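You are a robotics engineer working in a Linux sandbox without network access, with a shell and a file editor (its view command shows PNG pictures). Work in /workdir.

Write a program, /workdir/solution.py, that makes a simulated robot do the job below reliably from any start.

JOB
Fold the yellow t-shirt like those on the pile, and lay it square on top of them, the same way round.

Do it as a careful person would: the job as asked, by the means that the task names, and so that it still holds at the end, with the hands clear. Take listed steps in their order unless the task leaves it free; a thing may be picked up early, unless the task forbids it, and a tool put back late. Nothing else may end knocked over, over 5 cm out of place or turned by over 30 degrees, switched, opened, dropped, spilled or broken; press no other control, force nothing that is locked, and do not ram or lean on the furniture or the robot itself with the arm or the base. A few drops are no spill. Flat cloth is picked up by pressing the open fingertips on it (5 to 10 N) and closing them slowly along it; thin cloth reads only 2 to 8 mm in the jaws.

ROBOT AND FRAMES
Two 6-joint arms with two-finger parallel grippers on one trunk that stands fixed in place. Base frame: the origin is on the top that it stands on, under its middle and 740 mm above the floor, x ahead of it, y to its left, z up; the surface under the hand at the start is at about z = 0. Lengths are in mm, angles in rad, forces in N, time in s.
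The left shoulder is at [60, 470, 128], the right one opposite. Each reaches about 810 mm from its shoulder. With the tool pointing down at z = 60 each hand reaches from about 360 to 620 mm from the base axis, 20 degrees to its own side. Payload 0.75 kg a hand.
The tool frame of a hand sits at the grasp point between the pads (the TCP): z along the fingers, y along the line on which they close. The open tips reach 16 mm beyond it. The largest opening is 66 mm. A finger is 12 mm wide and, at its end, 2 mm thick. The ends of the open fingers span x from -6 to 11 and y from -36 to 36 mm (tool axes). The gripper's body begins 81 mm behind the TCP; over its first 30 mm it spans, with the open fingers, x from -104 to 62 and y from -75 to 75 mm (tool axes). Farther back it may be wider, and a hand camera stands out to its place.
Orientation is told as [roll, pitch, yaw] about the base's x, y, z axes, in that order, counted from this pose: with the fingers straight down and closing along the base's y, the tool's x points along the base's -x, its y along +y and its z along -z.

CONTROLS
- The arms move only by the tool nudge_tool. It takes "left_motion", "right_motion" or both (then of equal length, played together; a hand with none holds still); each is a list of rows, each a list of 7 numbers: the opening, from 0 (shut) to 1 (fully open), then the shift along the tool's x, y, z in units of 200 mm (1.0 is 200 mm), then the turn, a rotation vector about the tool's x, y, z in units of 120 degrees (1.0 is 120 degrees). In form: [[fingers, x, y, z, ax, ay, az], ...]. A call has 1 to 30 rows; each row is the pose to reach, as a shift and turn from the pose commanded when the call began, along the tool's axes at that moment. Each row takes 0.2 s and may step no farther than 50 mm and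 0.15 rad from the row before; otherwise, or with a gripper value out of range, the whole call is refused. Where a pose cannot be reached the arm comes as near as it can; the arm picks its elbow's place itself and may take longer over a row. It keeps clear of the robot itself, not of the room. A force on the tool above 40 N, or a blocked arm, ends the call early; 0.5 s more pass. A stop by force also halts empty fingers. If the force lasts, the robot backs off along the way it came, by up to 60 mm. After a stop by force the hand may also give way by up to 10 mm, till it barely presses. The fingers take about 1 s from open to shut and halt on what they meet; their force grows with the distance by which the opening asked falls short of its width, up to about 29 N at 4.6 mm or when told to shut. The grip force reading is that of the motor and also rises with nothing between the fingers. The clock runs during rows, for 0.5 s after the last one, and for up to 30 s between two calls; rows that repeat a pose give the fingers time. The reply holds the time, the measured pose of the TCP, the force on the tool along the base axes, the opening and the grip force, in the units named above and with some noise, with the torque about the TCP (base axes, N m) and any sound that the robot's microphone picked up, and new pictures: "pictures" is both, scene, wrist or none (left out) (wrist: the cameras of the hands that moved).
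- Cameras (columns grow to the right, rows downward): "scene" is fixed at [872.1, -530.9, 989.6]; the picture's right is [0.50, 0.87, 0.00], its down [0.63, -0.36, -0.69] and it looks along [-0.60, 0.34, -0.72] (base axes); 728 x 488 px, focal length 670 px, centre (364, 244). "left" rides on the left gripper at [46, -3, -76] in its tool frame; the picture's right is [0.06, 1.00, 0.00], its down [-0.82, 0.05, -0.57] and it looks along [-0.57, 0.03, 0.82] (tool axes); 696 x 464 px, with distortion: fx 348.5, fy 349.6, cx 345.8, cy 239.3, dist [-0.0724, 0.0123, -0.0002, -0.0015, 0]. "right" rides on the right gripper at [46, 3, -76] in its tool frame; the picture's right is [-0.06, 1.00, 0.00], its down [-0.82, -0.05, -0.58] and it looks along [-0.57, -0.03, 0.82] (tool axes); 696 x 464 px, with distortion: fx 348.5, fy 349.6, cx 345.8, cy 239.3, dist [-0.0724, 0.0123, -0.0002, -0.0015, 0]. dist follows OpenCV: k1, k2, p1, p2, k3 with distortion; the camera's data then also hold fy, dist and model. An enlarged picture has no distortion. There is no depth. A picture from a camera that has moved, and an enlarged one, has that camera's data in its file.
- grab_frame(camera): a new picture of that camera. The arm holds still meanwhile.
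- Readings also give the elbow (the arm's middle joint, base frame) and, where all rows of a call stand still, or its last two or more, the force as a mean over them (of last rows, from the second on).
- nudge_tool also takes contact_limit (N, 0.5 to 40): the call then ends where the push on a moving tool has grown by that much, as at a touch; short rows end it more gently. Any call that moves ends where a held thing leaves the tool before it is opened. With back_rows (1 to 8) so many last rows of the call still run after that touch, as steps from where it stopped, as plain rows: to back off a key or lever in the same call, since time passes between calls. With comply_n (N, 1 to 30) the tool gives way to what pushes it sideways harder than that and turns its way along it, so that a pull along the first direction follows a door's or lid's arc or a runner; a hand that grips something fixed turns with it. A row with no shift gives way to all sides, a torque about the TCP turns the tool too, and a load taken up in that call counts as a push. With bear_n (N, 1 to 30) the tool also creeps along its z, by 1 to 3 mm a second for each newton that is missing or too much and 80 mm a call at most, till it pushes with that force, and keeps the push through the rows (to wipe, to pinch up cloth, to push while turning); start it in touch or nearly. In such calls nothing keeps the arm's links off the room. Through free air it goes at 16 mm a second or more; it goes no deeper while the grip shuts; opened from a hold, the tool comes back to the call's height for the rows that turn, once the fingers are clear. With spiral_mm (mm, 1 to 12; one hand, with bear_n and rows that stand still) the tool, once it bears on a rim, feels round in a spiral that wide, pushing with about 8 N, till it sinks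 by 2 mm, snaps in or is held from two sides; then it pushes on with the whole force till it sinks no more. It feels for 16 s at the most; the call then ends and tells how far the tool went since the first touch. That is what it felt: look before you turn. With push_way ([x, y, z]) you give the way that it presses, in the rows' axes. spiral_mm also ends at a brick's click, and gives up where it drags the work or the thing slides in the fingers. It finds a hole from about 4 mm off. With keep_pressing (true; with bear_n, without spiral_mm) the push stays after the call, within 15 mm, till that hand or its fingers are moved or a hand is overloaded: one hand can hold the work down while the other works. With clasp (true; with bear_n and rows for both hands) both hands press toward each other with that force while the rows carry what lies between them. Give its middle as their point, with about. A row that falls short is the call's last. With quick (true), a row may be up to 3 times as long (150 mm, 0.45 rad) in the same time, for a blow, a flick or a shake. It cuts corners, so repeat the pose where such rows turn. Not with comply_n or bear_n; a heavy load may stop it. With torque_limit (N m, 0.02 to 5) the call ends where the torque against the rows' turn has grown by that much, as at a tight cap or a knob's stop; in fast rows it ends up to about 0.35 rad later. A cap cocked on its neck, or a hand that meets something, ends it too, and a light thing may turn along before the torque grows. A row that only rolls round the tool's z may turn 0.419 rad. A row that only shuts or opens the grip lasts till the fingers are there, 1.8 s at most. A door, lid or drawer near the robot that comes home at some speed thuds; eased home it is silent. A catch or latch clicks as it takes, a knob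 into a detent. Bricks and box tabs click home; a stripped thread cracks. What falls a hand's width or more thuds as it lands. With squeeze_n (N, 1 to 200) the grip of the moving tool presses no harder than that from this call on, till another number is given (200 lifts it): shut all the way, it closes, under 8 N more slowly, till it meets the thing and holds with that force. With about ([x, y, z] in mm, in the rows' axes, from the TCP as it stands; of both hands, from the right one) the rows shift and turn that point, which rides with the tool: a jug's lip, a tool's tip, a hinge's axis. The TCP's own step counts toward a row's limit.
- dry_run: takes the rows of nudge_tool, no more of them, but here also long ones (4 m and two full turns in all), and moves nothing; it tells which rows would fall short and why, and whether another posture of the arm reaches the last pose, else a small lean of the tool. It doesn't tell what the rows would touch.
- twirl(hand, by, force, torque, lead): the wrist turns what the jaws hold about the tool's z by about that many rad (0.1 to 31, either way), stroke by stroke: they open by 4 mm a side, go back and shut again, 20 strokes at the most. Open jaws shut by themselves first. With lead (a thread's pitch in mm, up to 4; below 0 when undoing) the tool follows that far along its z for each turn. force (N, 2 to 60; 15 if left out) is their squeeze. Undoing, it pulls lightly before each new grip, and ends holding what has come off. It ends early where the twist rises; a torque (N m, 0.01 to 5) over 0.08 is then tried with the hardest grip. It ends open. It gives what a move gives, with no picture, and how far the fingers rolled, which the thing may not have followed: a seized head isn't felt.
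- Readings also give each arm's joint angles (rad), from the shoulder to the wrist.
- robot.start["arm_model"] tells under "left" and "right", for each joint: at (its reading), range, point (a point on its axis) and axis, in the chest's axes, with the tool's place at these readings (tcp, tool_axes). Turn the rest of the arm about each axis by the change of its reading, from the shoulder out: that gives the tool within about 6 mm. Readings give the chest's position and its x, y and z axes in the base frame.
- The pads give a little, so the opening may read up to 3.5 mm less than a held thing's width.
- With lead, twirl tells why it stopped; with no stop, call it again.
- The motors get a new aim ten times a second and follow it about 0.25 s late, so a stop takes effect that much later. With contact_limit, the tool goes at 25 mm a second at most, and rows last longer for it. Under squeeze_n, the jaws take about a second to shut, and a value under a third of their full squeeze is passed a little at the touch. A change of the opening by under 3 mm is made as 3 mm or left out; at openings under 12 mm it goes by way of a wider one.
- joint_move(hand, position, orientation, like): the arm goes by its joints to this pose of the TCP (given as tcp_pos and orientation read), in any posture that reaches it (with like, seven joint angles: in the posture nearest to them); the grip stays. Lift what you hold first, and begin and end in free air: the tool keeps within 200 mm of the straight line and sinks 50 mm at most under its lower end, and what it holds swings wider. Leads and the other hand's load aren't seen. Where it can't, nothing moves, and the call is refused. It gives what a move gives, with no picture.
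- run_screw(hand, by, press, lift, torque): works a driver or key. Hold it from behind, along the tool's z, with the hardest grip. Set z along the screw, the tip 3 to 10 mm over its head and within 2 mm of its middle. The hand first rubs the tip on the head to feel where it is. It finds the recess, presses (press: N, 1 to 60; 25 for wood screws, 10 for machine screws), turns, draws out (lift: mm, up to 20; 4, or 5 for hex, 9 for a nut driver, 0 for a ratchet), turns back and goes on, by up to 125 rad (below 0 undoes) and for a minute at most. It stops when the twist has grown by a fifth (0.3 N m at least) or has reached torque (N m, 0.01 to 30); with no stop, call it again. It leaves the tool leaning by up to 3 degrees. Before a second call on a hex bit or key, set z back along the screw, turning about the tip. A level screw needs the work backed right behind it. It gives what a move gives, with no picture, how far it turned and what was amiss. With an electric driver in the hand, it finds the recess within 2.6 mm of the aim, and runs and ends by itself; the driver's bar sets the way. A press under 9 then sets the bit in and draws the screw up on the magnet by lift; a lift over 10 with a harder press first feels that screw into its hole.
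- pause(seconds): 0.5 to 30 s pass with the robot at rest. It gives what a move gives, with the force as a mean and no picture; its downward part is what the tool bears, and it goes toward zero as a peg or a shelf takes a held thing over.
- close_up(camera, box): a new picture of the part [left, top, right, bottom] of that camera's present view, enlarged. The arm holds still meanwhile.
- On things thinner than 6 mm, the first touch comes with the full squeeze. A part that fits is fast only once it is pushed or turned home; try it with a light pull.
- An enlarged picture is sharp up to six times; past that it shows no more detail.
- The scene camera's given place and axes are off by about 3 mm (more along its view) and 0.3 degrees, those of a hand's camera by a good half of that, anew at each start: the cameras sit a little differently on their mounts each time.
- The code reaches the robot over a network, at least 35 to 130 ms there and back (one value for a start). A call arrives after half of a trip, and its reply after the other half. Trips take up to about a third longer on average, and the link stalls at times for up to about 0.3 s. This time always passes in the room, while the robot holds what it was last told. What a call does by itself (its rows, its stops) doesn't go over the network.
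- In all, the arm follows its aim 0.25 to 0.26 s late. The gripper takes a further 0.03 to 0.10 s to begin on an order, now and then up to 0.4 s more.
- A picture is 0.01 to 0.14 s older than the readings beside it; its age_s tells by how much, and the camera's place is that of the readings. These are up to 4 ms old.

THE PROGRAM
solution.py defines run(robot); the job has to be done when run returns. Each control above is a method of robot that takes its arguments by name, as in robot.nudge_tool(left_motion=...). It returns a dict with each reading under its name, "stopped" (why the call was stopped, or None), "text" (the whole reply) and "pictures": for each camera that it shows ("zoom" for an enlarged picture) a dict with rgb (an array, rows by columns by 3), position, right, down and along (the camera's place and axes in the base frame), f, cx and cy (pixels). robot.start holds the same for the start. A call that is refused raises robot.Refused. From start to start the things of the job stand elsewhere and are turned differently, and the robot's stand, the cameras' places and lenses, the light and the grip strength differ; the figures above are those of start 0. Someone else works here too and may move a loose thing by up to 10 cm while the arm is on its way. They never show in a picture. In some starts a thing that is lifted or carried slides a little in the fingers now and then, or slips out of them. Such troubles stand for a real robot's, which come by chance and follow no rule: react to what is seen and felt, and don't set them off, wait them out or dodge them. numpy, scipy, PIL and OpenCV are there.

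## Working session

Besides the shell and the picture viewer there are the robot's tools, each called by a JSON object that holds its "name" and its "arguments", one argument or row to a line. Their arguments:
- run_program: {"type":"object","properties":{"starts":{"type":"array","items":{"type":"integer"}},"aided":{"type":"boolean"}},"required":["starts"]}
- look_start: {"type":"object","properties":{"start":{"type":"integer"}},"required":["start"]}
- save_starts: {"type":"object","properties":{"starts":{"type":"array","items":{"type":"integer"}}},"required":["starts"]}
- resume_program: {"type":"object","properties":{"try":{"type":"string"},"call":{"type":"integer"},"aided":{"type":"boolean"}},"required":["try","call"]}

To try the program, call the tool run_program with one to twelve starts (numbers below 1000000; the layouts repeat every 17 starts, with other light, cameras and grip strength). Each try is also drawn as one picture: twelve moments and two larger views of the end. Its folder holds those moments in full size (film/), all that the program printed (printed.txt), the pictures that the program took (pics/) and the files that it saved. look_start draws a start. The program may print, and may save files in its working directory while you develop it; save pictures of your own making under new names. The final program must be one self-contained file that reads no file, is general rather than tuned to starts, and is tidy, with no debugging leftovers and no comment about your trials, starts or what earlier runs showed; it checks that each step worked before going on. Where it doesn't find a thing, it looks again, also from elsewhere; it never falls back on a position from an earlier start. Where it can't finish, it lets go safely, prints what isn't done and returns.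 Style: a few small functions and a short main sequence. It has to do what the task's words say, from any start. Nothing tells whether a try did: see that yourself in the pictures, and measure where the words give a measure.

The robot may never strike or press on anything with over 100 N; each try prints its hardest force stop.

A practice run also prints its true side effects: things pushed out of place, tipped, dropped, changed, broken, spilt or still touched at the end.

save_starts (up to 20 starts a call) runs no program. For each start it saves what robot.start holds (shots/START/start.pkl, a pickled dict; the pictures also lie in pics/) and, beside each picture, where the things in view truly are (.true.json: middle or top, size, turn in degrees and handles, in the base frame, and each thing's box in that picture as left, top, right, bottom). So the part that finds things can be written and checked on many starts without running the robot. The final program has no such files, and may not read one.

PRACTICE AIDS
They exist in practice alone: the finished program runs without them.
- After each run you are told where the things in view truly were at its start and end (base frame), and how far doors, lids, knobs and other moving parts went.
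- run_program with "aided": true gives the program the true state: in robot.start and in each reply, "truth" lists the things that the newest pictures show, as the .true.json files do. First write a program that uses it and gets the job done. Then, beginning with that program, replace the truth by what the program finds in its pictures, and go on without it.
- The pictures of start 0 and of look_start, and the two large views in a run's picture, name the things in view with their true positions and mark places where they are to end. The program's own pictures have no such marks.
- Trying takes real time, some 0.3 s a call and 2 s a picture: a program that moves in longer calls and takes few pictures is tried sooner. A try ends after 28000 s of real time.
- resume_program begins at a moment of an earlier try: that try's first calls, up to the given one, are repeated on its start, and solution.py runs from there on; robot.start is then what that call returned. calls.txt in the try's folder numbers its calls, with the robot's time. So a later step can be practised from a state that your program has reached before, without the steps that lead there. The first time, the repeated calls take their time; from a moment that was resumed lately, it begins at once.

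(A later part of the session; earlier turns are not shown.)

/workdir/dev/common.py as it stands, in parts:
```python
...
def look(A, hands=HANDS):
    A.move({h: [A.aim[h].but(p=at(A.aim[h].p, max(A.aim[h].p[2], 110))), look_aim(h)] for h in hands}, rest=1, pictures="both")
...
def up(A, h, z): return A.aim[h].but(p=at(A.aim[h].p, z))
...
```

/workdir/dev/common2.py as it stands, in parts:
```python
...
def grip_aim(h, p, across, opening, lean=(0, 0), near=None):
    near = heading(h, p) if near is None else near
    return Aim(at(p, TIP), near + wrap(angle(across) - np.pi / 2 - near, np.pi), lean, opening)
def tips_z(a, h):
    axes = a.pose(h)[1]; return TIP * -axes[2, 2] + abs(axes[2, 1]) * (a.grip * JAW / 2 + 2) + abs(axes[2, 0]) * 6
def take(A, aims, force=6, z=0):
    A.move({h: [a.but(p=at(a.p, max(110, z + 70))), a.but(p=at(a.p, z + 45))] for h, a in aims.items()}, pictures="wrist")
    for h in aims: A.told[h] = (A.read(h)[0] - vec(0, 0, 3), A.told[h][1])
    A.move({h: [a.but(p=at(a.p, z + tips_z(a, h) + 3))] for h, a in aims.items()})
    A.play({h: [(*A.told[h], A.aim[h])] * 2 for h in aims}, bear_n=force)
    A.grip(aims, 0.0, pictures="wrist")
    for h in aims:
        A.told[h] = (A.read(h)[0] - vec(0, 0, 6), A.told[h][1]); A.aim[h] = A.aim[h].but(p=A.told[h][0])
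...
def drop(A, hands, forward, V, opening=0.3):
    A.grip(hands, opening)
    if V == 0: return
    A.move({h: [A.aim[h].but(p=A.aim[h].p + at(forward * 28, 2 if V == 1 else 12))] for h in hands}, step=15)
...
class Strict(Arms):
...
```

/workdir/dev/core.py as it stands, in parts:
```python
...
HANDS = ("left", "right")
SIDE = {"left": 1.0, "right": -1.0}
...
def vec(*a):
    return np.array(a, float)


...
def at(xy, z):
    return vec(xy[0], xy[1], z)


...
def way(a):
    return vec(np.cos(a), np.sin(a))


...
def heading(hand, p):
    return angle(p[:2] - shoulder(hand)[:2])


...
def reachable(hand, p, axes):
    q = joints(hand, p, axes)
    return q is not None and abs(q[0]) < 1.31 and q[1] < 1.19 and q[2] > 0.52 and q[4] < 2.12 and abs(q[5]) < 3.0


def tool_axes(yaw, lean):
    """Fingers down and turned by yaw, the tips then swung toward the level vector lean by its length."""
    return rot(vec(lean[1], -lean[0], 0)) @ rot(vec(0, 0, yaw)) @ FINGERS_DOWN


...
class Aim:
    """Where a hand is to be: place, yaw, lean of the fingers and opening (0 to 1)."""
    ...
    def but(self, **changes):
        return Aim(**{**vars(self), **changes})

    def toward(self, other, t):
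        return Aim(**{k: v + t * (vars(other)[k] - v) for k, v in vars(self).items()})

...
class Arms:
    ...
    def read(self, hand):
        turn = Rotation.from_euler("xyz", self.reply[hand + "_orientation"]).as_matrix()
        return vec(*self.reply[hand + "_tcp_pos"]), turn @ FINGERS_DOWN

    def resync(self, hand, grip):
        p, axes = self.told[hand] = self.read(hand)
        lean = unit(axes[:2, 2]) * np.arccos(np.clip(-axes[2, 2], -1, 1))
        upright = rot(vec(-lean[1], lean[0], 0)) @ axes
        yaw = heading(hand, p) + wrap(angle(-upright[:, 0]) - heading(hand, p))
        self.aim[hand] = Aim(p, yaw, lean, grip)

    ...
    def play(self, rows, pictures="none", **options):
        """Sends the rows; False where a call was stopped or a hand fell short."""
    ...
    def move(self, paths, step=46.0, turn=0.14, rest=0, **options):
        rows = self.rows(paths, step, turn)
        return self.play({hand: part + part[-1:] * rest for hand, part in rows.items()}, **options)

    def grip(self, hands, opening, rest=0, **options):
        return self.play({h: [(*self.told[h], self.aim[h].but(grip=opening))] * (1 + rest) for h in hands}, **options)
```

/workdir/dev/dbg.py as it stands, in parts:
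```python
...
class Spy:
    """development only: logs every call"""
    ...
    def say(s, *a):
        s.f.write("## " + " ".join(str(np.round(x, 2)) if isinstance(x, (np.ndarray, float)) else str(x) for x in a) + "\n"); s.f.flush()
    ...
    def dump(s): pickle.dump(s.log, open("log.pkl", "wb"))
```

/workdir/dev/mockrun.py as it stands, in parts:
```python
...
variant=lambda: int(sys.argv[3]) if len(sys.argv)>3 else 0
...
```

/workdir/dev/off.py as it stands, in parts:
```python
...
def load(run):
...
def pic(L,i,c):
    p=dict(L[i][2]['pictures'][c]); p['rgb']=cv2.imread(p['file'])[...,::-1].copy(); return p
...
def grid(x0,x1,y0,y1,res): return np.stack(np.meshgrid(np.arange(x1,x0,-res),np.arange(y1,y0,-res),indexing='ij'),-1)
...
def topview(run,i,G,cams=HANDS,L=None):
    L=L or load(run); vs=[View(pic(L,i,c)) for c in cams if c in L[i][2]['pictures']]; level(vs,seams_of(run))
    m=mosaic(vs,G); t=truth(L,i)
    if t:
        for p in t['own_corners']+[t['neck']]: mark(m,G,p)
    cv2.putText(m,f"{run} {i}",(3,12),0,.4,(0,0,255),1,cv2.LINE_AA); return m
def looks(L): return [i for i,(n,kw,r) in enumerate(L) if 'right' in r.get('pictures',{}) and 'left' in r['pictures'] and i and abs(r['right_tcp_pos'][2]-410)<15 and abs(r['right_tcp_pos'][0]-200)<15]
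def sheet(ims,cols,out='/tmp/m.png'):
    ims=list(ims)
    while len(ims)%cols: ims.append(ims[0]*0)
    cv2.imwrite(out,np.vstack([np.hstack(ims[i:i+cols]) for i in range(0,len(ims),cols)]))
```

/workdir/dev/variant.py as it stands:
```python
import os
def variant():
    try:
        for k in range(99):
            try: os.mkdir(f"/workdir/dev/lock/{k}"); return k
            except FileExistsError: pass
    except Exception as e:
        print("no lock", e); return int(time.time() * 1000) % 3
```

```bash
cd /workdir/dev; cat common.py common2.py common3.py; for f in e5 e8 e9 e13; do echo "#### $f"; cat $f.py; done
```

```text
def look_aim(h): return Aim(vec(200, 200 * SIDE[h], 410), -0.25 * SIDE[h], grip=1.0)
def look(A, hands=HANDS):
    A.move({h: [A.aim[h].but(p=at(A.aim[h].p, max(A.aim[h].p[2], 110))), look_aim(h)] for h in hands}, rest=1, pictures="both")
def pinch_aim(h, p, close_dir, opening):
    yaw = heading(h, p) + wrap(angle(close_dir) - np.pi / 2 - heading(h, p), np.pi)
    for t in np.arange(0, 1.0, 0.05):
        a = Aim(at(p, TIP), yaw, t * way(yaw), opening)
        if all(reachable(h, at(p, z), tool_axes(a.yaw, a.lean)) for z in (10, 60)): return a
    return a
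def pinch(A, aims, slow=False):
    A.move({h: [a.but(p=at(a.p, 110)), a.but(p=at(a.p, 45))] for h, a in aims.items()}, pictures="wrist")
    for h in aims: A.told[h] = (A.read(h)[0] - vec(0, 0, 3), A.told[h][1])
    A.move({h: [a.but(p=at(a.p, 20))] for h, a in aims.items()})
    A.play({h: [(*A.told[h], A.aim[h])] * 3 for h in aims}, bear_n=7)
    if slow: A.grip(aims, 0.0, rest=1, bear_n=7, pictures="wrist")
    else: A.play({h: [(*A.told[h], A.aim[h].but(grip=g)) for g in (*np.linspace(A.aim[h].grip, .22, 5)[1:], 0, 0)] for h in aims}, pictures="wrist")
    for h in aims:
        A.told[h] = (A.read(h)[0] - vec(0, 0, 6), A.told[h][1]); A.aim[h] = A.aim[h].but(p=A.told[h][0])
def up(A, h, z): return A.aim[h].but(p=at(A.aim[h].p, z))
def shape(S):
    y = S.yellow(); K = np.array(y["own_corners"])[:, :2]
    hem, sl = K[:2][np.argsort(-K[:2, 1])], K[2:][np.argsort(-K[2:, 1])]
    across = unit(hem[0] - hem[1]); neck = vec(*y["neck"])[:2]
    along = vec(across[1], -across[0]); along *= np.sign(along @ (neck - hem.mean(0)))
    return dict(zip(HANDS, hem)), dict(zip(HANDS, sl)), neck, across, along
def reach_aim(h, p, want, opening):
    """closing direction as near to `want` as the reach allows"""
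    best = None
    for off in np.arange(-1.5, 1.51, 0.1):
        yaw = heading(h, p) + wrap(angle(want) + off - np.pi / 2 - heading(h, p), np.pi)
        for t in np.arange(0, 0.9, 0.05):
            if all(reachable(h, at(p, z), tool_axes(yaw, t * way(yaw))) for z in (10, 50)):
                c = abs(off) + 1.5 * t
                if best is None or c < best[0]: best = (c, Aim(at(p, TIP), yaw, t * way(yaw), opening))
                break
    return best[1]
def pinch2(A, aims, force=7):
    A.move({h: [a.but(p=at(a.p, 110)), a.but(p=at(a.p, 50))] for h, a in aims.items()}, pictures="wrist")
    for h in aims: A.told[h] = (A.read(h)[0] - vec(0, 0, 3), A.told[h][1])
    A.move({h: [a.but(p=at(a.p, 20))] for h, a in aims.items()})
    A.play({h: [(*A.told[h], A.aim[h])] * 2 for h in aims}, bear_n=force)
    A.grip(aims, 0.0, pictures="wrist")
    for h in aims:
        A.told[h] = (A.read(h)[0] - vec(0, 0, 6), A.told[h][1]); A.aim[h] = A.aim[h].but(p=A.told[h][0])
def arc(A, h, end, z_end, height, n=7):
    a = A.aim[h]; out = []
    for t in np.arange(1, n + 1) / n:
        s = (1 - np.cos(np.pi * t)) / 2 * 0.5 + 0.5 * t
        out.append(a.but(p=at(a.p[:2] + s * (end - a.p[:2]), a.p[2] + t * (z_end - a.p[2]) + height * np.sin(np.pi * t) ** 0.8 * (t < 1))))
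    return out
def perp(v): return vec(-v[1], v[0])
def grip_aim(h, p, across, opening, lean=(0, 0), near=None):
    near = heading(h, p) if near is None else near
    return Aim(at(p, TIP), near + wrap(angle(across) - np.pi / 2 - near, np.pi), lean, opening)
def tips_z(a, h):
    axes = a.pose(h)[1]; return TIP * -axes[2, 2] + abs(axes[2, 1]) * (a.grip * JAW / 2 + 2) + abs(axes[2, 0]) * 6
def take(A, aims, force=6, z=0):
    A.move({h: [a.but(p=at(a.p, max(110, z + 70))), a.but(p=at(a.p, z + 45))] for h, a in aims.items()}, pictures="wrist")
    for h in aims: A.told[h] = (A.read(h)[0] - vec(0, 0, 3), A.told[h][1])
    A.move({h: [a.but(p=at(a.p, z + tips_z(a, h) + 3))] for h, a in aims.items()})
    A.play({h: [(*A.told[h], A.aim[h])] * 2 for h in aims}, bear_n=force)
    A.grip(aims, 0.0, pictures="wrist")
    for h in aims:
        A.told[h] = (A.read(h)[0] - vec(0, 0, 6), A.told[h][1]); A.aim[h] = A.aim[h].but(p=A.told[h][0])
def arc2(A, h, end, z_end, height, lean, n=8):
    a = A.aim[h]; out = []
    for t in np.arange(1, n + 1) / n:
        s = (1 - np.cos(np.pi * t)) / 4 + t / 2
        out.append(a.but(p=at(a.p[:2] + s * (end - a.p[:2]), a.p[2] + t * (z_end - a.p[2]) + height * abs(np.sin(np.pi * t)) ** 0.8), lean=a.lean + s * (lean - a.lean)))
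    return out
def look2(A):
    A.move({h: [A.aim[h].but(p=at(A.aim[h].p, max(A.aim[h].p[2], 110))), Aim(vec(230, 70 + 170 * SIDE[h], 400), -0.2 * SIDE[h], grip=1.0)] for h in HANDS}, rest=1, pictures="both")
def drop(A, hands, forward, V, opening=0.3):
    A.grip(hands, opening)
    if V == 0: return
    A.move({h: [A.aim[h].but(p=A.aim[h].p + at(forward * 28, 2 if V == 1 else 12))] for h in hands}, step=15)
def green(S):
    for _, _, r in S.log[::-1]:
        for t in r.get("truth", []):
            if "green" in t["name"]: return t

class Strict(Arms):
    def play(self, rows, **o):
        if not Arms.play(self, rows, **o): raise RuntimeError("cut: " + self.reply["text"][-200:])
        return True
def scoop(A, S, h, e, a, lam, opening, push, near):
    g = grip_aim(h, e, a, opening, a * lam, near=near); axes = g.pose(h)[1]
    low = min((TIP * axes[:, 2] + k * (g.grip * JAW / 2 + 2) * axes[:, 1] for k in (-1, 1)), key=lambda t: t[2])
    def tip(d, z, grip=g.grip): return g.but(p=at(e + d * a, z) - low, grip=grip)
    A.move({h: [tip(-18, 90), tip(-18, 20)]}); A.told[h] = (A.read(h)[0] - vec(0, 0, 2), A.told[h][1])
    A.move({h: [tip(-18, 3)]})
    A.play({h: [(*A.told[h], A.aim[h])] * 2}, bear_n=3, push_way=list(map(float, axes.T @ vec(0, 0, -1))))
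    z0 = (A.read(h)[0] + low)[2]; S.say("table at", z0); A.told[h] = (A.read(h)[0], A.told[h][1])
    A.move({h: [tip(-15, z0 + 3), tip(push, z0 + 3)]}, step=12)
    p0 = A.aim[h].p; drop_by = (g.grip * JAW / 2 - 10) * np.sin(lam)
    A.move({h: [g.but(p=p0 - vec(0, 0, drop_by * 0.8), grip=0.3)]}, step=4)
    A.grip([h], 0.0, pictures="both")
def final_look(A, P):
    A.move({"right": [A.aim["right"].but(p=at(A.aim["right"].p, 200), grip=1.0), Aim(vec(P[0] - 30, P[1], 340), 0.0, grip=1.0)]}, rest=1, pictures="both")
#### e5
def run(robot):
    S = Spy(robot); A = Arms(S)
    try:
        hem, sl, neck, across, along = shape(S)
        pinch(A, {h: pinch_aim(h, hem[h] + 14 * along - 16 * SIDE[h] * across, along, 0.6) for h in HANDS})
        w = np.linalg.norm(A.read("left")[0] - A.read("right")[0])
        def both(h, x, z): return Aim(vec(x, 40 + SIDE[h] * w / 2, z), -1.57 * SIDE[h], way(-1.57 * SIDE[h]) * 0.15)
        A.move({h: [up(A, h, 80), both(h, 400, 300), both(h, 450, 480), both(h, 630, 470)] for h in HANDS}, pictures="both")
        A.move({h: [both(h, 600, 410), both(h, 290, 90), both(h, 215, 26)] for h in HANDS}, step=35, pictures="scene")
        A.grip(HANDS, 0.6); look(A)
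        A.move({h: [Aim(vec(300, 130 * SIDE[h] + 40, 380), -0.25 * SIDE[h], grip=1.0)] for h in HANDS}, rest=1, pictures="both")
    finally: S.dump()
#### e8
def run(robot):
    S = Spy(robot); A = Strict(S)
    try:
        look(A); K = np.array(S.yellow()["own_corners"])[:, :2]
        hem = K[:2][np.argmax(K[:2, 1])]; sl = K[2:][np.argmax(K[2:, 1])]
        u = unit(sl - hem); n = -perp(u)
        take(A, {"left": grip_aim("left", sl - 8 * u + 6 * n, n, 0.5, near=-2.2), "right": reach_aim("right", hem - 2 * u + 8 * n, u, 0.55)})
        w = np.linalg.norm(A.read("left")[0] - A.read("right")[0])
        def both(h, x, z): return Aim(vec(x, 105 + SIDE[h] * w / 2, z), -1.57 * SIDE[h])
        A.move({h: [up(A, h, 120), up(A, h, 300), both(h, 400, 500)] for h in HANDS})
        w += 20; A.move({h: [both(h, 400, 500)] for h in HANDS})
        for k in range(1):
            A.play({h: [(*A.told[h], A.aim[h])] * 12 for h in ["right"]}, bear_n=3, push_way=list(map(float, A.told["right"][1].T @ vec(0, -1, 0))))
            A.resync("right", 0.0); A.aim["right"] = A.aim["right"].but(yaw=1.57, lean=vec(0, 0)); S.say("taut", np.linalg.norm(A.read("left")[0] - A.read("right")[0]))
        w = np.linalg.norm(A.read("left")[0] - A.read("right")[0]) - 6
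        A.move({h: [both(h, 640, 470)] for h in HANDS}, step=25, rest=4, pictures="both")
        A.move({h: [both(h, 560, 400), both(h, 260, 100), both(h, 178, 24)] for h in HANDS}, step=35, pictures="scene")
        drop(A, HANDS, vec(-1, 0), 1); look2(A)
    finally: S.dump()
#### e9
def frame(S):
    y = S.yellow(); K = np.array(y["own_corners"])[:, :2]; neck = vec(*y["neck"])[:2]
    o = K[:2].mean(0); a = unit(neck - o); return o - 10 * a, a, perp(a)
def run(robot):
    S = Spy(robot); A = Strict(S)
    try:
        look(A); o, a, b = vec(212, 42), vec(1, 0), vec(0, 1)
        for s, sleeve, hem in ((-1, vec(500, -164), vec(222, -110)), (1, vec(488, 246), vec(224, 192))):
            own, other = HANDS[::s]
            take(A, {own: grip_aim(own, sleeve, b, 0.45), other: reach_aim(other, hem, b, 0.45)})
            paths = {}
            for h, p in ((own, sleeve), (other, hem)):
                d = s * (p - o) @ b - 98
                paths[h] = arc2(A, h, p - s * b * (2 * d - 20), 29 + 2 * s, 0.7 * d, A.aim[h].lean)
            A.move(paths, step=25, pictures="scene")
            drop(A, HANDS, -s * b, 1); look(A)
        ends = {h: o + 8 * a + SIDE[h] * 62 * b for h in HANDS}
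        take(A, {h: Aim(at(p, 16), -1.57 * SIDE[h], vec(0, -0.65 * SIDE[h]), 0.55) for h, p in ends.items()}, z=3)
        A.move({h: arc2(A, h, p + 335 * a, 40, 130, A.aim[h].lean) for h, p in ends.items()}, step=30, pictures="both")
        drop(A, HANDS, a, 1)
        A.move({h: [A.aim[h].but(p=A.aim[h].p + vec(0, 40 * SIDE[h], 70))] for h in HANDS}); look(A)
    finally: S.dump()
#### e13
def run(robot):
    S = Spy(robot); A = Strict(S)
    try:
        P = vec(321, -335)
        ends = {"left": vec(404, 128), "right": vec(414, -30)}
        take(A, {h: Aim(at(p, 16), -1.57 * SIDE[h], vec(0, -0.6 * SIDE[h]), 0.8) for h, p in ends.items()}, z=5)
        def both(x, z): return {h: A.aim[h].but(p=vec(x, 82 * SIDE[h], z)) for h in HANDS}
        def path(*st): return {h: [s[h] for s in st] for h in HANDS}
        A.move(path({h: A.aim[h].but(p=A.aim[h].p + vec(30, 0, 130)) for h in HANDS}, both(440, 260), both(280, 260)), step=30, rest=3, pictures="both")
        A.move(path(both(290, 215), both(430, 90), both(490, 34)), step=20, pictures="both")
        drop(A, HANDS, vec(1, 0), 1, 0.6)
        A.move({h: [A.aim[h].but(p=A.aim[h].p + vec(0, 40 * SIDE[h], 70))] for h in HANDS}); look(A)
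        h = "right"; neck = vec(*S.yellow()["neck"])[:2]; S.say(neck)
        scoop(A, S, h, neck, vec(1, 0), 0.6, 1.0, 55, 1.5); g = A.aim[h]
        def over(x, z, lean=0.0): return Aim(vec(x, P[1], z), g.yaw, vec(lean, 0))
        A.move({h: [g.but(p=g.p + vec(30, 0, 110), lean=vec(0.3, 0)), g.but(p=g.p + vec(60, 0, 250), lean=vec(0, 0))]}, step=30, pictures="both")
        A.move({h: [over(225, 270)], "left": [Aim(vec(330, 60, 300), -1.4, vec(0, -0.4), 1.0)]}, step=30, rest=2, pictures="both")
        A.move({h: [over(225, 225), over(330, 130, -0.3), over(385, 66, -0.7)]}, step=20, pictures="both")
        A.grip([h], 0.7); A.move({h: [over(450, 75, -0.7).but(grip=0.7)]}, step=15)
        final_look(A, P - vec(40, 0))
    finally: S.dump()
```

```bash
cd /workdir/dev; cat off.py mock.py mockrun.py lg.sh tv.py sc.py; ls ../runs ../shots; ls ../shots/0 ../shots/0/pics; cat ../shots/0/pics/000_scene.true.json
```

```text
exec(open('/workdir/dev/core.py').read()); exec(open('/workdir/dev/vision.py').read())
import pickle,time,glob,os,sys
np.set_printoptions(precision=1,suppress=True,linewidth=200)
def load(run):
    run='/workdir/runs/'+run if not run.startswith('/') else run
    L=pickle.load(open(run+'/log.pkl','rb'))
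    n=sorted({int(os.path.basename(f)[:3]) for f in glob.glob(run+'/pics/*.png')}); k=0
    for _,_,r in L:
        if r.get('pictures'):
            for c,p in r['pictures'].items(): p['file']=f"{run}/pics/{n[k]:03d}_{c}.png"
            k+=1
    return L
def pic(L,i,c):
    p=dict(L[i][2]['pictures'][c]); p['rgb']=cv2.imread(p['file'])[...,::-1].copy(); return p
def seams_of(run):
    s=int(run.split('start')[-1])%17; d=pickle.load(open(f'/workdir/shots/{s}/start.pkl','rb'))
    se=find_seams(View(d['pictures']['scene'])); return level([View(d['pictures'][c]) for c in HANDS],se,True)
def grid(x0,x1,y0,y1,res): return np.stack(np.meshgrid(np.arange(x1,x0,-res),np.arange(y1,y0,-res),indexing='ij'),-1)
def mosaic(views,G,z=4):
    acc=np.zeros((*G.shape[:2],3)); w=np.zeros(G.shape[:2])
    for v in views:
        ok=cv2.erode(((v.kind!=DARK)&(v.kind!=0)).astype(np.uint8)|cv2.morphologyEx(((v.kind!=DARK)&(v.kind!=0)).astype(np.uint8),cv2.MORPH_CLOSE,disc(3)),disc(2))
        k=v.plan(ok,z,G)*(np.linalg.norm(np.dstack([G,0*G[...,0]])-v.place,axis=2)/500)**-8+1e-9*v.plan(ok*0+1,z,G)
        acc+=v.plan(v.rgb,z,G,cv2.INTER_LINEAR)*k[...,None]; w+=k
    return (acc/np.maximum(w,1e-12)[...,None])[...,::-1].astype(np.uint8).copy()
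def truth(L,i):
    for _,_,r in L[i::-1]:
        for t in r.get('truth',[]):
            if 'yellow' in t['name']: return t
def mark(m,G,p,col=(0,0,255),r=3):
    res=G[0,0,0]-G[1,0,0]; cv2.circle(m,(int(round((G[0,0,1]-p[1])/res)),int(round((G[0,0,0]-p[0])/res))),r,col,1,cv2.LINE_AA)
def topview(run,i,G,cams=HANDS,L=None):
    L=L or load(run); vs=[View(pic(L,i,c)) for c in cams if c in L[i][2]['pictures']]; level(vs,seams_of(run))
    m=mosaic(vs,G); t=truth(L,i)
    if t:
        for p in t['own_corners']+[t['neck']]: mark(m,G,p)
    cv2.putText(m,f"{run} {i}",(3,12),0,.4,(0,0,255),1,cv2.LINE_AA); return m
def looks(L): return [i for i,(n,kw,r) in enumerate(L) if 'right' in r.get('pictures',{}) and 'left' in r['pictures'] and i and abs(r['right_tcp_pos'][2]-410)<15 and abs(r['right_tcp_pos'][0]-200)<15]
def sheet(ims,cols,out='/tmp/m.png'):
    ims=list(ims)
    while len(ims)%cols: ims.append(ims[0]*0)
    cv2.imwrite(out,np.vstack([np.hstack(ims[i:i+cols]) for i in range(0,len(ims),cols)]))
"""offline kinematic stand-in: integrates rows, warns of limits and clearances"""
def hand_points(p, axes):
    pts = [vec(x, y, z) for x in (-104, -50, 0, 62) for y in (-75, 0, 75) for z in (-81, -111) if abs(y) < 70 or -60 < x < 50]
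    pts += [vec(x, y, z) for x in (-104, 62) for y in (-40, 40) for z in (-81, -150)] + [vec(0, 0, z) for z in (16, -40, -200)]
    return p + np.array(pts) @ axes.T
class Mock:
    class Refused(Exception): pass
    def __init__(s, start, truth=None):
        s.start = dict(start); s.truth = truth; s.pose = {}; s.grip = {}; s.t = 0; s.n = 0; s.q = {}
        if truth: s.start["truth"] = truth
        for h in HANDS:
            s.pose[h] = (vec(*start[h + "_tcp_pos"]), Rotation.from_euler("xyz", start[h + "_orientation"]).as_matrix() @ FINGERS_DOWN); s.grip[h] = 1.0
    def reply(s):
        r = dict(stopped=None, text="", time_s=s.t, pictures={})
        for h in HANDS:
            p, axes = s.pose[h]
            r.update({h + "_tcp_pos": list(p), h + "_orientation": list(Rotation.from_matrix(axes @ FINGERS_DOWN.T).as_euler("xyz")), h + "_finger_gap": max(3.0, s.grip[h] * 66), h + "_grasp_force": 0, h + "_wrist_force": [0, 0, 0], h + "_mean force": [0, 0, 0]})
        if s.truth: r["truth"] = s.truth
        return r
    def nudge_tool(s, **kw):
        s.n += 1; base = dict(s.pose); warn = {}
        for i in range(max(len(kw.get(h + "_motion", [])) for h in HANDS)):
            s.t += 0.2
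            for h in HANDS:
                if h + "_motion" not in kw: continue
                row = kw[h + "_motion"][i]; p0, a0 = base[h]
                p, axes = p0 + a0 @ vec(*row[1:4]) * 200, a0 @ rot(vec(*row[4:]) * np.radians(120))
                k = 3 if kw.get("quick") else 1
                if np.linalg.norm(p - s.pose[h][0]) > 50 * k or np.linalg.norm(rotvec(s.pose[h][1].T @ axes)) > 0.15 * k: warn.setdefault(h + " STEP", (i, p))
                s.pose[h] = p, axes; s.grip[h] = row[0]; q = joints(h, p, axes)
                if q is None: warn.setdefault(h + " span", (i, p)); continue
                for name, bad in (("q1", abs(q[0]) > 1.33), ("q2", not -1.8 < q[1] < 1.22), ("q5", q[4] > 2.2), ("q6", abs(q[5]) > 3.1),
                                  ("jump", h in s.q and np.abs(q - s.q[h]).max() > 0.6), ("low", hand_points(p, axes)[:-3, 2].min() < 12)):
                    if bad: warn.setdefault(f"{h} {name}", (i, p, np.round(q, 2).tolist()))
                s.q[h] = q
            a, b = (hand_points(*s.pose[h]) for h in HANDS)
            if np.linalg.norm(a[:, None] - b, axis=2).min() < 50: warn.setdefault("near", (i, s.pose["left"][0], s.pose["right"][0]))
        s.t += 0.6
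        for k, v in warn.items(): print("call", s.n, k, *[np.round(x) if isinstance(x, np.ndarray) else x for x in v])
        return s.reply()
import sys,os,pickle
os.chdir('/tmp'); exec(open('/workdir/solution.py').read()); exec(open('/workdir/dev/mock.py').read())
L=pickle.load(open(f'/workdir/runs/{sys.argv[1]}/log.pkl','rb')); r=L[int(sys.argv[2])][2]
truth=[t for n in ('yellow','green') for t in [next(t for _,_,q in L[int(sys.argv[2])::-1]+L for t in q.get('truth',[]) if n in t['name'])]]
variant=lambda: int(sys.argv[3]) if len(sys.argv)>3 else 0
M=Mock(r,truth); run(M); print('calls',M.n,'t',M.t)
#!/bin/bash
# lg.sh run [from to]
sed -n "${2:-1},${3:-999}p" /workdir/runs/$1/log.txt | sed 's/ pictures=[a-z]*//; s/push_way=.*\]//; s/ nudge//; s/ w=[0-9]*//; s/!! stops so far: [0-9]*$//' | cut -c1-${W:-200} | awk '/^      Y/{if(p!=$0 && ENVIRON["Y"]!="0")print; p=$0; next}{print}'
exec(open('/workdir/dev/off.py').read())
run=sys.argv[1]; L=load(run); G=grid(150,680,-220,290,1.05)
ii=[int(a) for a in sys.argv[2:]] or looks(L)[1:]
sheet([topview(run,i,G,L=L) for i in ii],3)
exec(open('/workdir/dev/off.py').read())
ims=[]
for run in sys.argv[1:]:
    L=load(run); print(run,[ (r['right_finger_gap']) for _,_,r in L][5:], truth(L,len(L)-1))
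    ii=[i for i in range(1,len(L)) if 'scene' in L[i][2]['pictures']][-4:]
    row=[cv2.resize(pic(L,i,"scene")["rgb"][20:300,250:670,::-1],(390,260)) for i in ii]
    v=View(pic(L,len(L)-1,'right')); G=grid(170,482,-490,-180,1.2); row[-1]=np.hstack([row[-1][:,130:],v.plan(v.rgb,60,G,cv2.INTER_LINEAR)[:260,:258,::-1]])
    ims.append(np.hstack(row))
sheet(ims,1)
../runs:
002_start9
003_start13
004_start0
004_start13
004_start14
004_start9
005_start13
006_start1
006_start15
006_start16
006_start3
006_start6
006_start9
007_start9
008_start9
009_start9
010_start9
011_start9
012_start9
013_start9
014_start9
015_start9
016_start9
017_start9
018_start9

../shots:
0
1
10
11
12
13
14
15
16
2
3
4
5
6
7
8
9
../shots/0:
pics
start.pkl

../shots/0/pics:
000_left.json
000_left.png
000_left.true.json
000_right.json
000_right.png
000_right.true.json
000_scene.json
000_scene.png
000_scene.true.json
{"time_s": 0.0, "things": [{"name": "yellow t-shirt", "centre": [262.0, -155.0, 22.0], "corners": [[323.0, -228.0, 17.0], [327.0, -65.0, 11.0], [147.0, -97.0, 5.0], [185.0, -236.0, 15.0]], "top_z": 65.0, "own_corners": [[236.0, -204.0, 3.0], [261.0, -148.0, 2.0], [325.0, -184.0, 1.0], [156.0, -91.0, 2.0]], "lies_open": 0.22, "neck": [276.0, -99.0, 2.0], "box": [319, 278, 442, 378]}, {"name": "folded green t-shirt", "centre": [321.0, -485.0, 31.0], "size": [189.0, 229.0, 21.0], "yaw": -89.0, "tilt": 0, "foot_top_z": [21.0, 42.0], "box": [143, 368, 293, 488]}, {"name": "folded white t-shirt", "centre": [320.0, -493.0, 10.0], "size": [189.0, 229.0, 21.0], "yaw": -91.0, "tilt": 0, "foot_top_z": [-2.0, 22.0], "box": [143, 419, 286, 488]}]}
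```

View /workdir/start0/pics/000_scene.png

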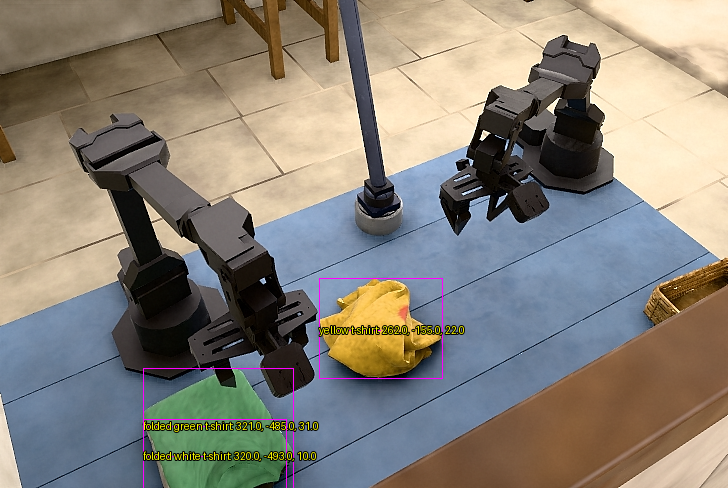

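```bash
cd /workdir/dev
cat > e14.py <<'EOF'
def run(robot):
    S = Spy(robot); A = Strict(S)
    try:
        ends = {"left": vec(226, 190), "right": vec(224, -108)}
        take(A, {h: grip_aim(h, p, vec(1, 0), 0.5, near=-1.57 * SIDE[h]) for h, p in ends.items()})
        w = np.linalg.norm(A.read("left")[0] - A.read("right")[0])
        def both(h, x, z): return Aim(vec(x, SIDE[h] * w / 2, z), -1.57 * SIDE[h])
        A.move({h: [up(A, h, 80), both(h, 400, 300), both(h, 420, 490)] for h in HANDS})
        A.play({h: [(*A.told[h], A.aim[h])] * 5 for h in ["right"]}, bear_n=3, push_way=list(map(float, A.told["right"][1].T @ vec(0, -1, 0))))
        A.resync("right", 0.0); A.aim["right"] = A.aim["right"].but(yaw=1.57, lean=vec(0, 0)); S.say("taut", w, np.linalg.norm(A.read("left")[0] - A.read("right")[0]))
        w = np.linalg.norm(A.read("left")[0] - A.read("right")[0]) - 6
        A.move({h: [both(h, 125, 480)] for h in HANDS}, step=30, rest=3, pictures="both")
        A.move({h: [both(h, 190, 400), both(h, 500, 100), both(h, 590, 26)] for h in HANDS}, step=35, pictures="scene")
        drop(A, HANDS, vec(1, 0), 1); look(A)
    finally: S.dump()
EOF
./b.sh core.py dbg.py variant.py common.py common2.py common3.py e14.py; tail -3 ../runs/007_start9/calls.txt | cut -c1-150; python3 - <<'EOF'
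import pickle
L=pickle.load(open('/workdir/runs/012_start9/log.pkl','rb')); print(len(L))
EOF
python3 mockrun.py 012_start9 0
```

```text
built
46 141.3 s nudge_tool
47 144.6 s nudge_tool
48 146.4 s nudge_tool
27
calls 11 t 23.799999999999965
```

{"name": "resume_program", "arguments": {
  "try": "007_start9",
  "call": 48,
  "aided": true
}}

```text
start 9: the program ran to its end; ended at 174 s after 11 calls; force stops 0; side effects: none; picture: runs/019_start9/film.png
truly, at the start (base frame, mm): yellow t-shirt middle [260.0, 65.0, 22.0], its own corners (two of the hem, then the upper outer ends) [[217.0, 30.0, 3.0], [263.0, 72.0, 2.0], [308.0, 14.0, 1.0], [189.0, 166.0, 2.0]], the middle of its top edge [296.0, 111.0, 2.0], 22% lying open; folded green t-shirt middle [321.0, -335.0, 31.0], turned -89.0 degrees; folded white t-shirt middle [320.0, -343.0, 10.0], turned -91.0 degrees
truly, at the end (base frame, mm): yellow t-shirt middle [417.0, 2.0, 4.0], its own corners (two of the hem, then the upper outer ends) [[639.0, -156.0, 5.0], [633.0, 152.0, 8.0], [279.0, 173.0, 22.0], [306.0, -231.0, 8.0]], the middle of its top edge [219.0, 0.0, 2.0], 92% lying open; folded green t-shirt middle [321.0, -335.0, 31.0], turned -89.0 degrees; folded white t-shirt middle [320.0, -343.0, 10.0], turned -91.0 degrees
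```

```bash
cd /workdir/dev; ./lg.sh 019_start9; rm -f /tmp/m.png; python3 - <<'EOF'
exec(open('/workdir/dev/off.py').read())
L=load('019_start9'); G=grid(120,720,-320,320,1.2)
m=topview('019_start9',len(L)-1,G,L=L)
ii=[i for i in range(1,len(L)) if 'scene' in L[i][2]['pictures']]
a=np.vstack([cv2.resize(pic(L,i,'scene')['rgb'][...,::-1],(373,250)) for i in ii[:2]])
cv2.imwrite('/tmp/m.png',np.hstack([m[:500],a]))
EOF
```

```text
0 start t=146.4
      Y [[227, -123, 6], [225, 188, 15], [508, 265, 18], [533, -184, 8], [607, 54, 7]] open 0.87 top 34
1 t=149.6 | l12 [230, 188, 50] F[1, 0, 1] g34.5/0 | r12 [226, -107, 48] F[0, 1, 3] g34.8/0
2 t=150.6 | l1 [225, 189, 21] F[1, -1, 3] g33.0/0 | r1 [225, -109, 22] F[0, 0, 3] g34.8/0
      Y [[223, -123, 5], [220, 188, 14], [508, 265, 18], [533, -184, 8], [607, 54, 7]] open 0.87 top 34
3 t=151.7 | l2 [226, 188, 18] F[0, 1, 11] g31.5/0 | r2 [225, -108, 18] F[0, 1, 9] g34.5/0 bear_n=6
      Y [[223, -122, 6], [218, 187, 10], [508, 265, 18], [533, -184, 8], [608, 54, 7]] open 0.87 top 34
4 t=153.5 | l1 [226, 187, 18] F[0, 0, 10] g3.3/33 | r1 [229, -109, 18] F[2, 0, 10] g3.6/33
      Y [[231, -122, 11], [224, 186, 11], [505, 269, 16], [528, -186, 8], [604, 54, 9]] open 0.87 top 32
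5 t=157.2 | l14 [418, 147, 482] F[6, -5, 7] g3.3/33 | r14 [415, -147, 482] F[6, 6, 7] g3.3/33
      Y [[421, -153, 473], [420, 147, 479], [450, 171, 156], [418, -137, 154], [452, 16, 93]] open 0.15 top 499
6 t=158.9 | r5 [416, -161, 483] F[7, 8, 11] g3.3/33 bear_n=3 
      Y [[422, -167, 474], [420, 147, 479], [421, 167, 156], [395, -155, 156], [445, 7, 95]] open 0.12 top 499
## taut 295.62 308.21
7 t=162.3 | l14 [120, 152, 478] F[2, -6, 9] g3.3/34 | r14 [121, -151, 480] F[1, 6, 9] g3.3/33
      Y [[122, -159, 469], [118, 149, 472], [98, 170, 142], [102, -155, 145], [149, 6, 81]] open 0.16 top 487
8 t=167.0 | l19 [586, 152, 28] F[-9, 5, 0] g3.3/33 | r19 [595, -151, 36] F[-10, -5, 0] g3.0/33
      Y [[597, -162, 29], [585, 154, 23], [277, 173, 22], [306, -231, 8], [219, -1, 2]] open 0.85 top 41
9 t=169.2 | l1 [587, 152, 28] F[-12, 7, 0] g20.1/0 | r1 [594, -150, 34] F[8, 5, 1] g20.1/0
      Y [[604, -157, 30], [583, 146, 31], [278, 173, 22], [306, -231, 8], [219, 0, 2]] open 0.86 top 39
10 t=170.4 | l2 [616, 153, 29] F[-12, 7, 1] g20.1/0 | r2 [619, -150, 21] F[10, 5, 0] g20.1/0
      Y [[627, -158, 17], [615, 148, 26], [279, 173, 22], [306, -231, 8], [219, 0, 2]] open 0.92 top 34
11 t=174.2 | l15 [201, 202, 406] F[0, 1, -5] g65.7/0 | r15 [197, -201, 405] F[2, 2, 0] g65.7/0
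      Y [[639, -156, 5], [633, 152, 8], [279, 173, 22], [306, -231, 8], [219, 0, 2]] open 0.92 top 28
```

View /tmp/m.png

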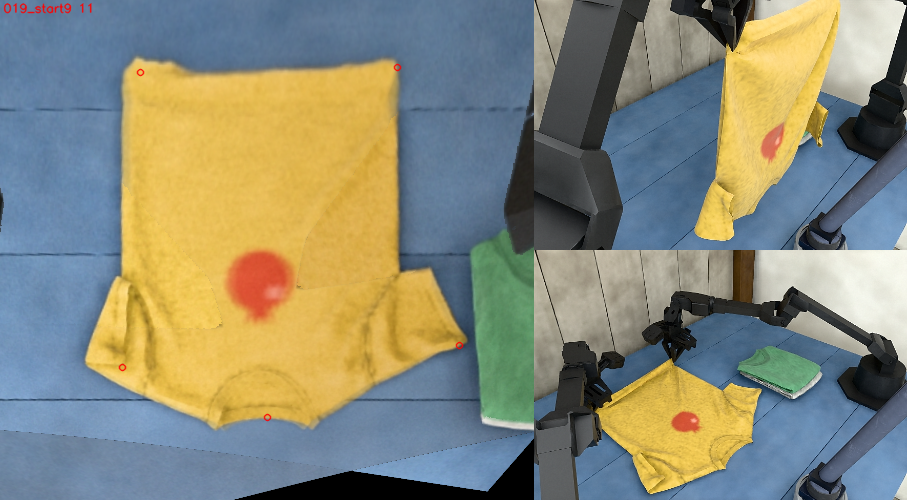

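```bash
cd /workdir/dev; cat > common4.py <<'EOF'
def radial(h, p, z, opening, least=0.0):
    yaw = heading(h, p)
    lean = next((t for t in np.arange(least, 0.95, 0.05) if reachable(h, at(p, z + 25), tool_axes(yaw, t * way(yaw)))), 0.95)
    return Aim(at(p, z), yaw, lean * way(yaw), opening)
def swing(A, h, end, z_end, height, least=0.0, n=8):
    a = A.aim[h]; b = radial(h, end, z_end, a.grip, least); out = []
    for t in np.arange(1, n + 1) / n:
        s = (1 - np.cos(np.pi * t)) / 4 + t / 2
        c = a.toward(b, s); c.p[2] = a.p[2] + t * (z_end - a.p[2]) + height * abs(np.sin(np.pi * t)) ** 0.8; out.append(c)
    return out
def down(A, h): return list(map(float, A.told[h][1].T @ vec(0, 0, -1)))
def take2(A, aims, force=6, z=0):
    A.move({h: [a.but(p=at(a.p, max(110, z + 70))), a.but(p=at(a.p, z + 45))] for h, a in aims.items()}, pictures="wrist")
    for h in aims: A.told[h] = (A.read(h)[0] - vec(0, 0, 3), A.told[h][1])
    A.move({h: [a.but(p=at(a.p, z + tips_z(a, h) + 3))] for h, a in aims.items()})
    for h in aims: A.play({h: [(*A.told[h], A.aim[h])] * 2}, bear_n=force, push_way=down(A, h), keep_pressing=True); A.told[h] = (A.read(h)[0] - vec(0, 0, 5), A.told[h][1])
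    A.grip(aims, 0.0, pictures="wrist")
    for h in aims:
        A.told[h] = (A.read(h)[0] - vec(0, 0, 6), A.told[h][1]); A.aim[h] = A.aim[h].but(p=A.told[h][0])
EOF
cat > e15.py <<'EOF'
def run(robot):
    S = Spy(robot); A = Strict(S); V = variant()
    try:
        o, a, b = vec(640, 3), vec(-1, 0), vec(0, 1)
        for s, sleeve, hem in ((-1, vec(340, -200), vec(628, -144)), (1, vec(325, 192), vec(628, 152))):
            own, other = HANDS[::s]
            def over(h, p, short=20):
                d = s * (p - o) @ b - 95
                return swing(A, h, p - s * b * (2 * d - short), 29 + 2 * s, 0.7 * d)
            if V == 0:
                take2(A, {own: radial(own, hem, 16, 0.45), other: radial(other, sleeve, 16, 0.45)})
                A.move({own: over(own, hem), other: over(other, sleeve)}, step=25, pictures="scene")
                drop(A, HANDS, -s * b, 1); look(A)
            else:
                take2(A, {own: radial(own, hem, 16, 0.45)})
                A.move({own: over(own, hem + a * 0)}, step=25, pictures="scene")
                drop(A, [own], -s * b, 1); A.move({own: [up(A, own, 100)]})
                take2(A, {own: radial(own, sleeve, 16, 0.45)})
                A.move({own: over(own, sleeve)}, step=25, pictures="scene")
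                drop(A, [own], -s * b, 1); look(A)
        ends = {h: o + 12 * a + SIDE[h] * 62 * b for h in HANDS}
        take2(A, {h: radial(h, p, 16, 0.55, 0.65) for h, p in ends.items()}, z=3)
        A.move({h: swing(A, h, p + 350 * a, 40, 130, 0.65) for h, p in ends.items()}, step=30, pictures="both")
        drop(A, HANDS, a, 1)
        A.move({h: [A.aim[h].but(p=A.aim[h].p + vec(0, 40 * SIDE[h], 70))] for h in HANDS}); look(A)
    finally: S.dump()
EOF
./b.sh core.py dbg.py variant.py common.py common2.py common3.py common4.py e15.py; python3 mockrun.py 019_start9 11 0;  python3 mockrun.py 019_start9 11 1; rm -rf lock; mkdir lock
```

```text
built
call 19 near 10 [575.  82. 149.] [575. -77. 149.]
call 20 near 0 [628.  65.  25.] [628. -59.  25.]
call 21 near 0 [628.  65.  25.] [628. -59.  25.]
call 22 near 0 [628.  65.  25.] [628. -59.  25.]
call 23 near 0 [628.  65.  25.] [628. -59.  25.]
call 24 near 0 [616.  65.  52.] [616. -59.  52.]
call 25 near 0 [278.  65.  46.] [278. -59.  46.]
call 26 near 0 [264.  65.  44.] [264. -59.  44.]
calls 28 t 45.800000000000075
call 33 near 10 [575.  82. 149.] [575. -77. 148.]
call 34 near 0 [628.  65.  25.] [628. -59.  25.]
call 35 near 0 [628.  65.  25.] [628. -59.  25.]
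call 36 near 0 [628.  65.  25.] [628. -59.  25.]
call 37 near 0 [628.  65.  25.] [628. -59.  25.]
call 38 near 0 [616.  65.  52.] [616. -59.  52.]
call 39 near 0 [278.  65.  46.] [278. -59.  46.]
call 40 near 0 [264.  65.  44.] [264. -59.  44.]
calls 42 t 62.00000000000025
```

```bash
cd /workdir/dev; sed -i 's/SIDE\[h\] \* 62 \* b/SIDE[h] * 68 * b/' e15.py; ./b.sh core.py dbg.py variant.py common.py common2.py common3.py common4.py e15.py; python3 mockrun.py 019_start9 11 0; rm -rf lock; mkdir lock
```

```text
built
call 19 near 10 [575.  87. 149.] [575. -82. 149.]
call 20 near 0 [628.  71.  25.] [628. -65.  25.]
call 21 near 0 [628.  71.  25.] [628. -65.  25.]
call 22 near 0 [628.  71.  25.] [628. -65.  25.]
call 23 near 0 [628.  71.  25.] [628. -65.  25.]
call 24 near 0 [616.  71.  52.] [616. -65.  52.]
call 25 near 0 [278.  71.  46.] [278. -65.  46.]
call 26 near 0 [264.  71.  44.] [264. -65.  44.]
calls 28 t 45.800000000000075
```

{"name": "resume_program", "arguments": {
  "try": "019_start9",
  "call": 59,
  "aided": true
}}

```text
start 9: the program ran to its end; ended at 234 s after 28 calls; force stops 0; side effects: none; picture: runs/020_start9/film.png
truly, at the start (base frame, mm): yellow t-shirt middle [260.0, 65.0, 22.0], its own corners (two of the hem, then the upper outer ends) [[217.0, 30.0, 3.0], [263.0, 72.0, 2.0], [308.0, 14.0, 1.0], [189.0, 166.0, 2.0]], the middle of its top edge [296.0, 111.0, 2.0], 22% lying open; folded green t-shirt middle [321.0, -335.0, 31.0], turned -89.0 degrees; folded white t-shirt middle [320.0, -343.0, 10.0], turned -91.0 degrees
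truly, at the end (base frame, mm): yellow t-shirt middle [333.0, -3.0, 16.0], its own corners (two of the hem, then the upper outer ends) [[243.0, -28.0, 18.0], [248.0, 76.0, 4.0], [272.0, -41.0, 20.0], [300.0, -42.0, 10.0]], the middle of its top edge [219.0, -21.0, 2.0], 26% lying open; folded green t-shirt middle [321.0, -335.0, 31.0], turned -89.0 degrees; folded white t-shirt middle [320.0, -343.0, 10.0], turned -91.0 degrees
```

{"name": "resume_program", "arguments": {
  "try": "019_start9",
  "call": 59,
  "aided": true
}}

```text
start 9: the program ran to its end; ended at 266 s after 42 calls; force stops 0; side effects: none; picture: runs/021_start9/film.png
truly, at the start (base frame, mm): yellow t-shirt middle [260.0, 65.0, 22.0], its own corners (two of the hem, then the upper outer ends) [[217.0, 30.0, 3.0], [263.0, 72.0, 2.0], [308.0, 14.0, 1.0], [189.0, 166.0, 2.0]], the middle of its top edge [296.0, 111.0, 2.0], 22% lying open; folded green t-shirt middle [321.0, -335.0, 31.0], turned -89.0 degrees; folded white t-shirt middle [320.0, -343.0, 10.0], turned -91.0 degrees
truly, at the end (base frame, mm): yellow t-shirt middle [325.0, 0.0, 15.0], its own corners (two of the hem, then the upper outer ends) [[297.0, -57.0, 21.0], [273.0, 69.0, 31.0], [295.0, -9.0, 17.0], [334.0, -37.0, 23.0]], the middle of its top edge [226.0, -12.0, 2.0], 30% lying open; folded green t-shirt middle [321.0, -335.0, 31.0], turned -89.0 degrees; folded white t-shirt middle [320.0, -343.0, 10.0], turned -91.0 degrees
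```

```bash
cd /workdir/dev; Y=0 ./lg.sh 020_start9; rm -f /tmp/m.png; python3 - <<'EOF'
exec(open('/workdir/dev/off.py').read())
G=grid(150,690,-250,250,1.3); ims=[]
for run in ('020_start9','021_start9'):
    L=load(run); ims+=[topview(run,i,G,L=L) for i in looks(L)]
sheet(ims,3)
EOF
```

```text
0 start t=174.2
1 t=177.6 | l13 [343, -204, 60] F[1, -1, 1] g31.5/0 | r13 [630, -140, 56] F[0, 1, 3] g31.2/0
2 t=179.0 | l1 [341, -203, 22] F[1, -2, 2] g31.5/0 | r1 [628, -141, 20] F[8, 5, 8] g28.2/0
3 t=180.1 | r2 [628, -141, 20] F[6, 4, 7] g28.2/0 bear_n=6  keep_pressing=True
4 t=181.8 | l2 [340, -203, 16] F[-4, 9, 4] g27.9/0 bear_n=6  keep_pressing=True
5 t=183.1 | l1 [340, -204, 15] F[1, -3, 4] g2.7/33 | r1 [624, -133, 20] F[1, 2, 6] g2.7/33
6 t=186.0 | l11 [339, -6, 25] F[4, -8, 4] g2.7/33 | r11 [631, -71, 30] F[4, 4, 3] g2.7/33
7 t=187.5 | l1 [339, -5, 24] F[3, -5, 0] g19.8/0 | r1 [631, -71, 30] F[2, 0, 2] g19.8/0
8 t=188.9 | l3 [337, 25, 23] F[6, -10, 1] g19.8/0 | r3 [630, -39, 29] F[-10, -8, 2] g19.8/0
9 t=192.6 | l15 [198, 205, 404] F[0, 0, -3] g66.0/0 | r15 [202, -205, 406] F[2, 2, 0] g66.0/0
10 t=196.2 | l13 [627, 153, 48] F[-4, 3, 1] g31.2/0 | r13 [328, 187, 48] F[-5, -12, 0] g31.2/0
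11 t=197.7 | l1 [628, 152, 22] F[-12, 6, 0] g28.2/0 | r1 [326, 193, 26] F[1, 2, 2] g28.2/0
12 t=198.8 | l2 [629, 152, 20] F[-4, 2, 2] g28.5/0 bear_n=6  keep_pressing=True
13 t=199.8 | r2 [326, 194, 24] F[1, 1, 4] g28.2/0 bear_n=6  keep_pressing=True
14 t=201.1 | l1 [632, 150, 19] F[3, -1, 6] g2.7/34 | r1 [326, 195, 23] F[-1, -2, 5] g3.6/33
15 t=203.8 | l10 [625, 63, 32] F[1, -1, 3] g2.7/32 | r10 [322, 27, 29] F[7, 11, 5] g3.6/33
16 t=206.2 | l1 [625, 62, 30] F[3, -1, 3] g19.5/0 | r1 [322, 29, 29] F[4, 6, 3] g19.2/0
17 t=207.5 | l3 [625, 40, 29] F[-12, 9, 0] g19.5/0 | r3 [321, -3, 28] F[4, 10, 4] g19.2/0
18 t=211.3 | l15 [197, 203, 402] F[1, -1, 1] g66.0/0 | r15 [199, -205, 404] F[0, 1, -3] g66.0/0
19 t=214.8 | l14 [628, 68, 54] F[2, -1, 2] g37.2/0 | r14 [629, -66, 53] F[0, 0, 3] g38.1/0
20 t=215.8 | l1 [628, 70, 24] F[2, -2, 4] g37.2/0 | r1 [629, -66, 25] F[0, 1, 2] g38.1/0
21 t=217.0 | l2 [628, 69, 21] F[-2, 0, 5] g37.5/0 bear_n=6  keep_pressing=True
22 t=218.1 | r2 [630, -65, 23] F[-2, -1, 5] g38.1/0 bear_n=6  keep_pressing=True
23 t=219.5 | l1 [627, 64, 21] F[2, -3, 6] g3.3/33 | r1 [626, -60, 22] F[-5, -3, 5] g2.1/33
24 t=223.4 | l16 [282, 78, 40] F[2, -2, 4] g3.3/34 | r16 [282, -70, 42] F[2, 0, 3] g2.1/33
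25 t=229.1 | l1 [281, 78, 38] F[0, 1, 2] g20.4/0 | r1 [282, -71, 40] F[-1, 0, 2] g20.1/0
26 t=230.7 | l3 [252, 76, 32] F[4, -6, -3] g20.4/0 | r3 [252, -68, 33] F[3, 7, -1] g20.1/0
27 t=231.7 | l2 [248, 114, 109] F[2, -5, 0] g20.4/0 | r2 [250, -106, 107] F[3, 5, -2] g20.1/0
28 t=234.2 | l9 [197, 208, 407] F[-3, 5, -7] g66.0/0 | r9 [196, -207, 408] F[-2, -2, -4] g66.0/0
```

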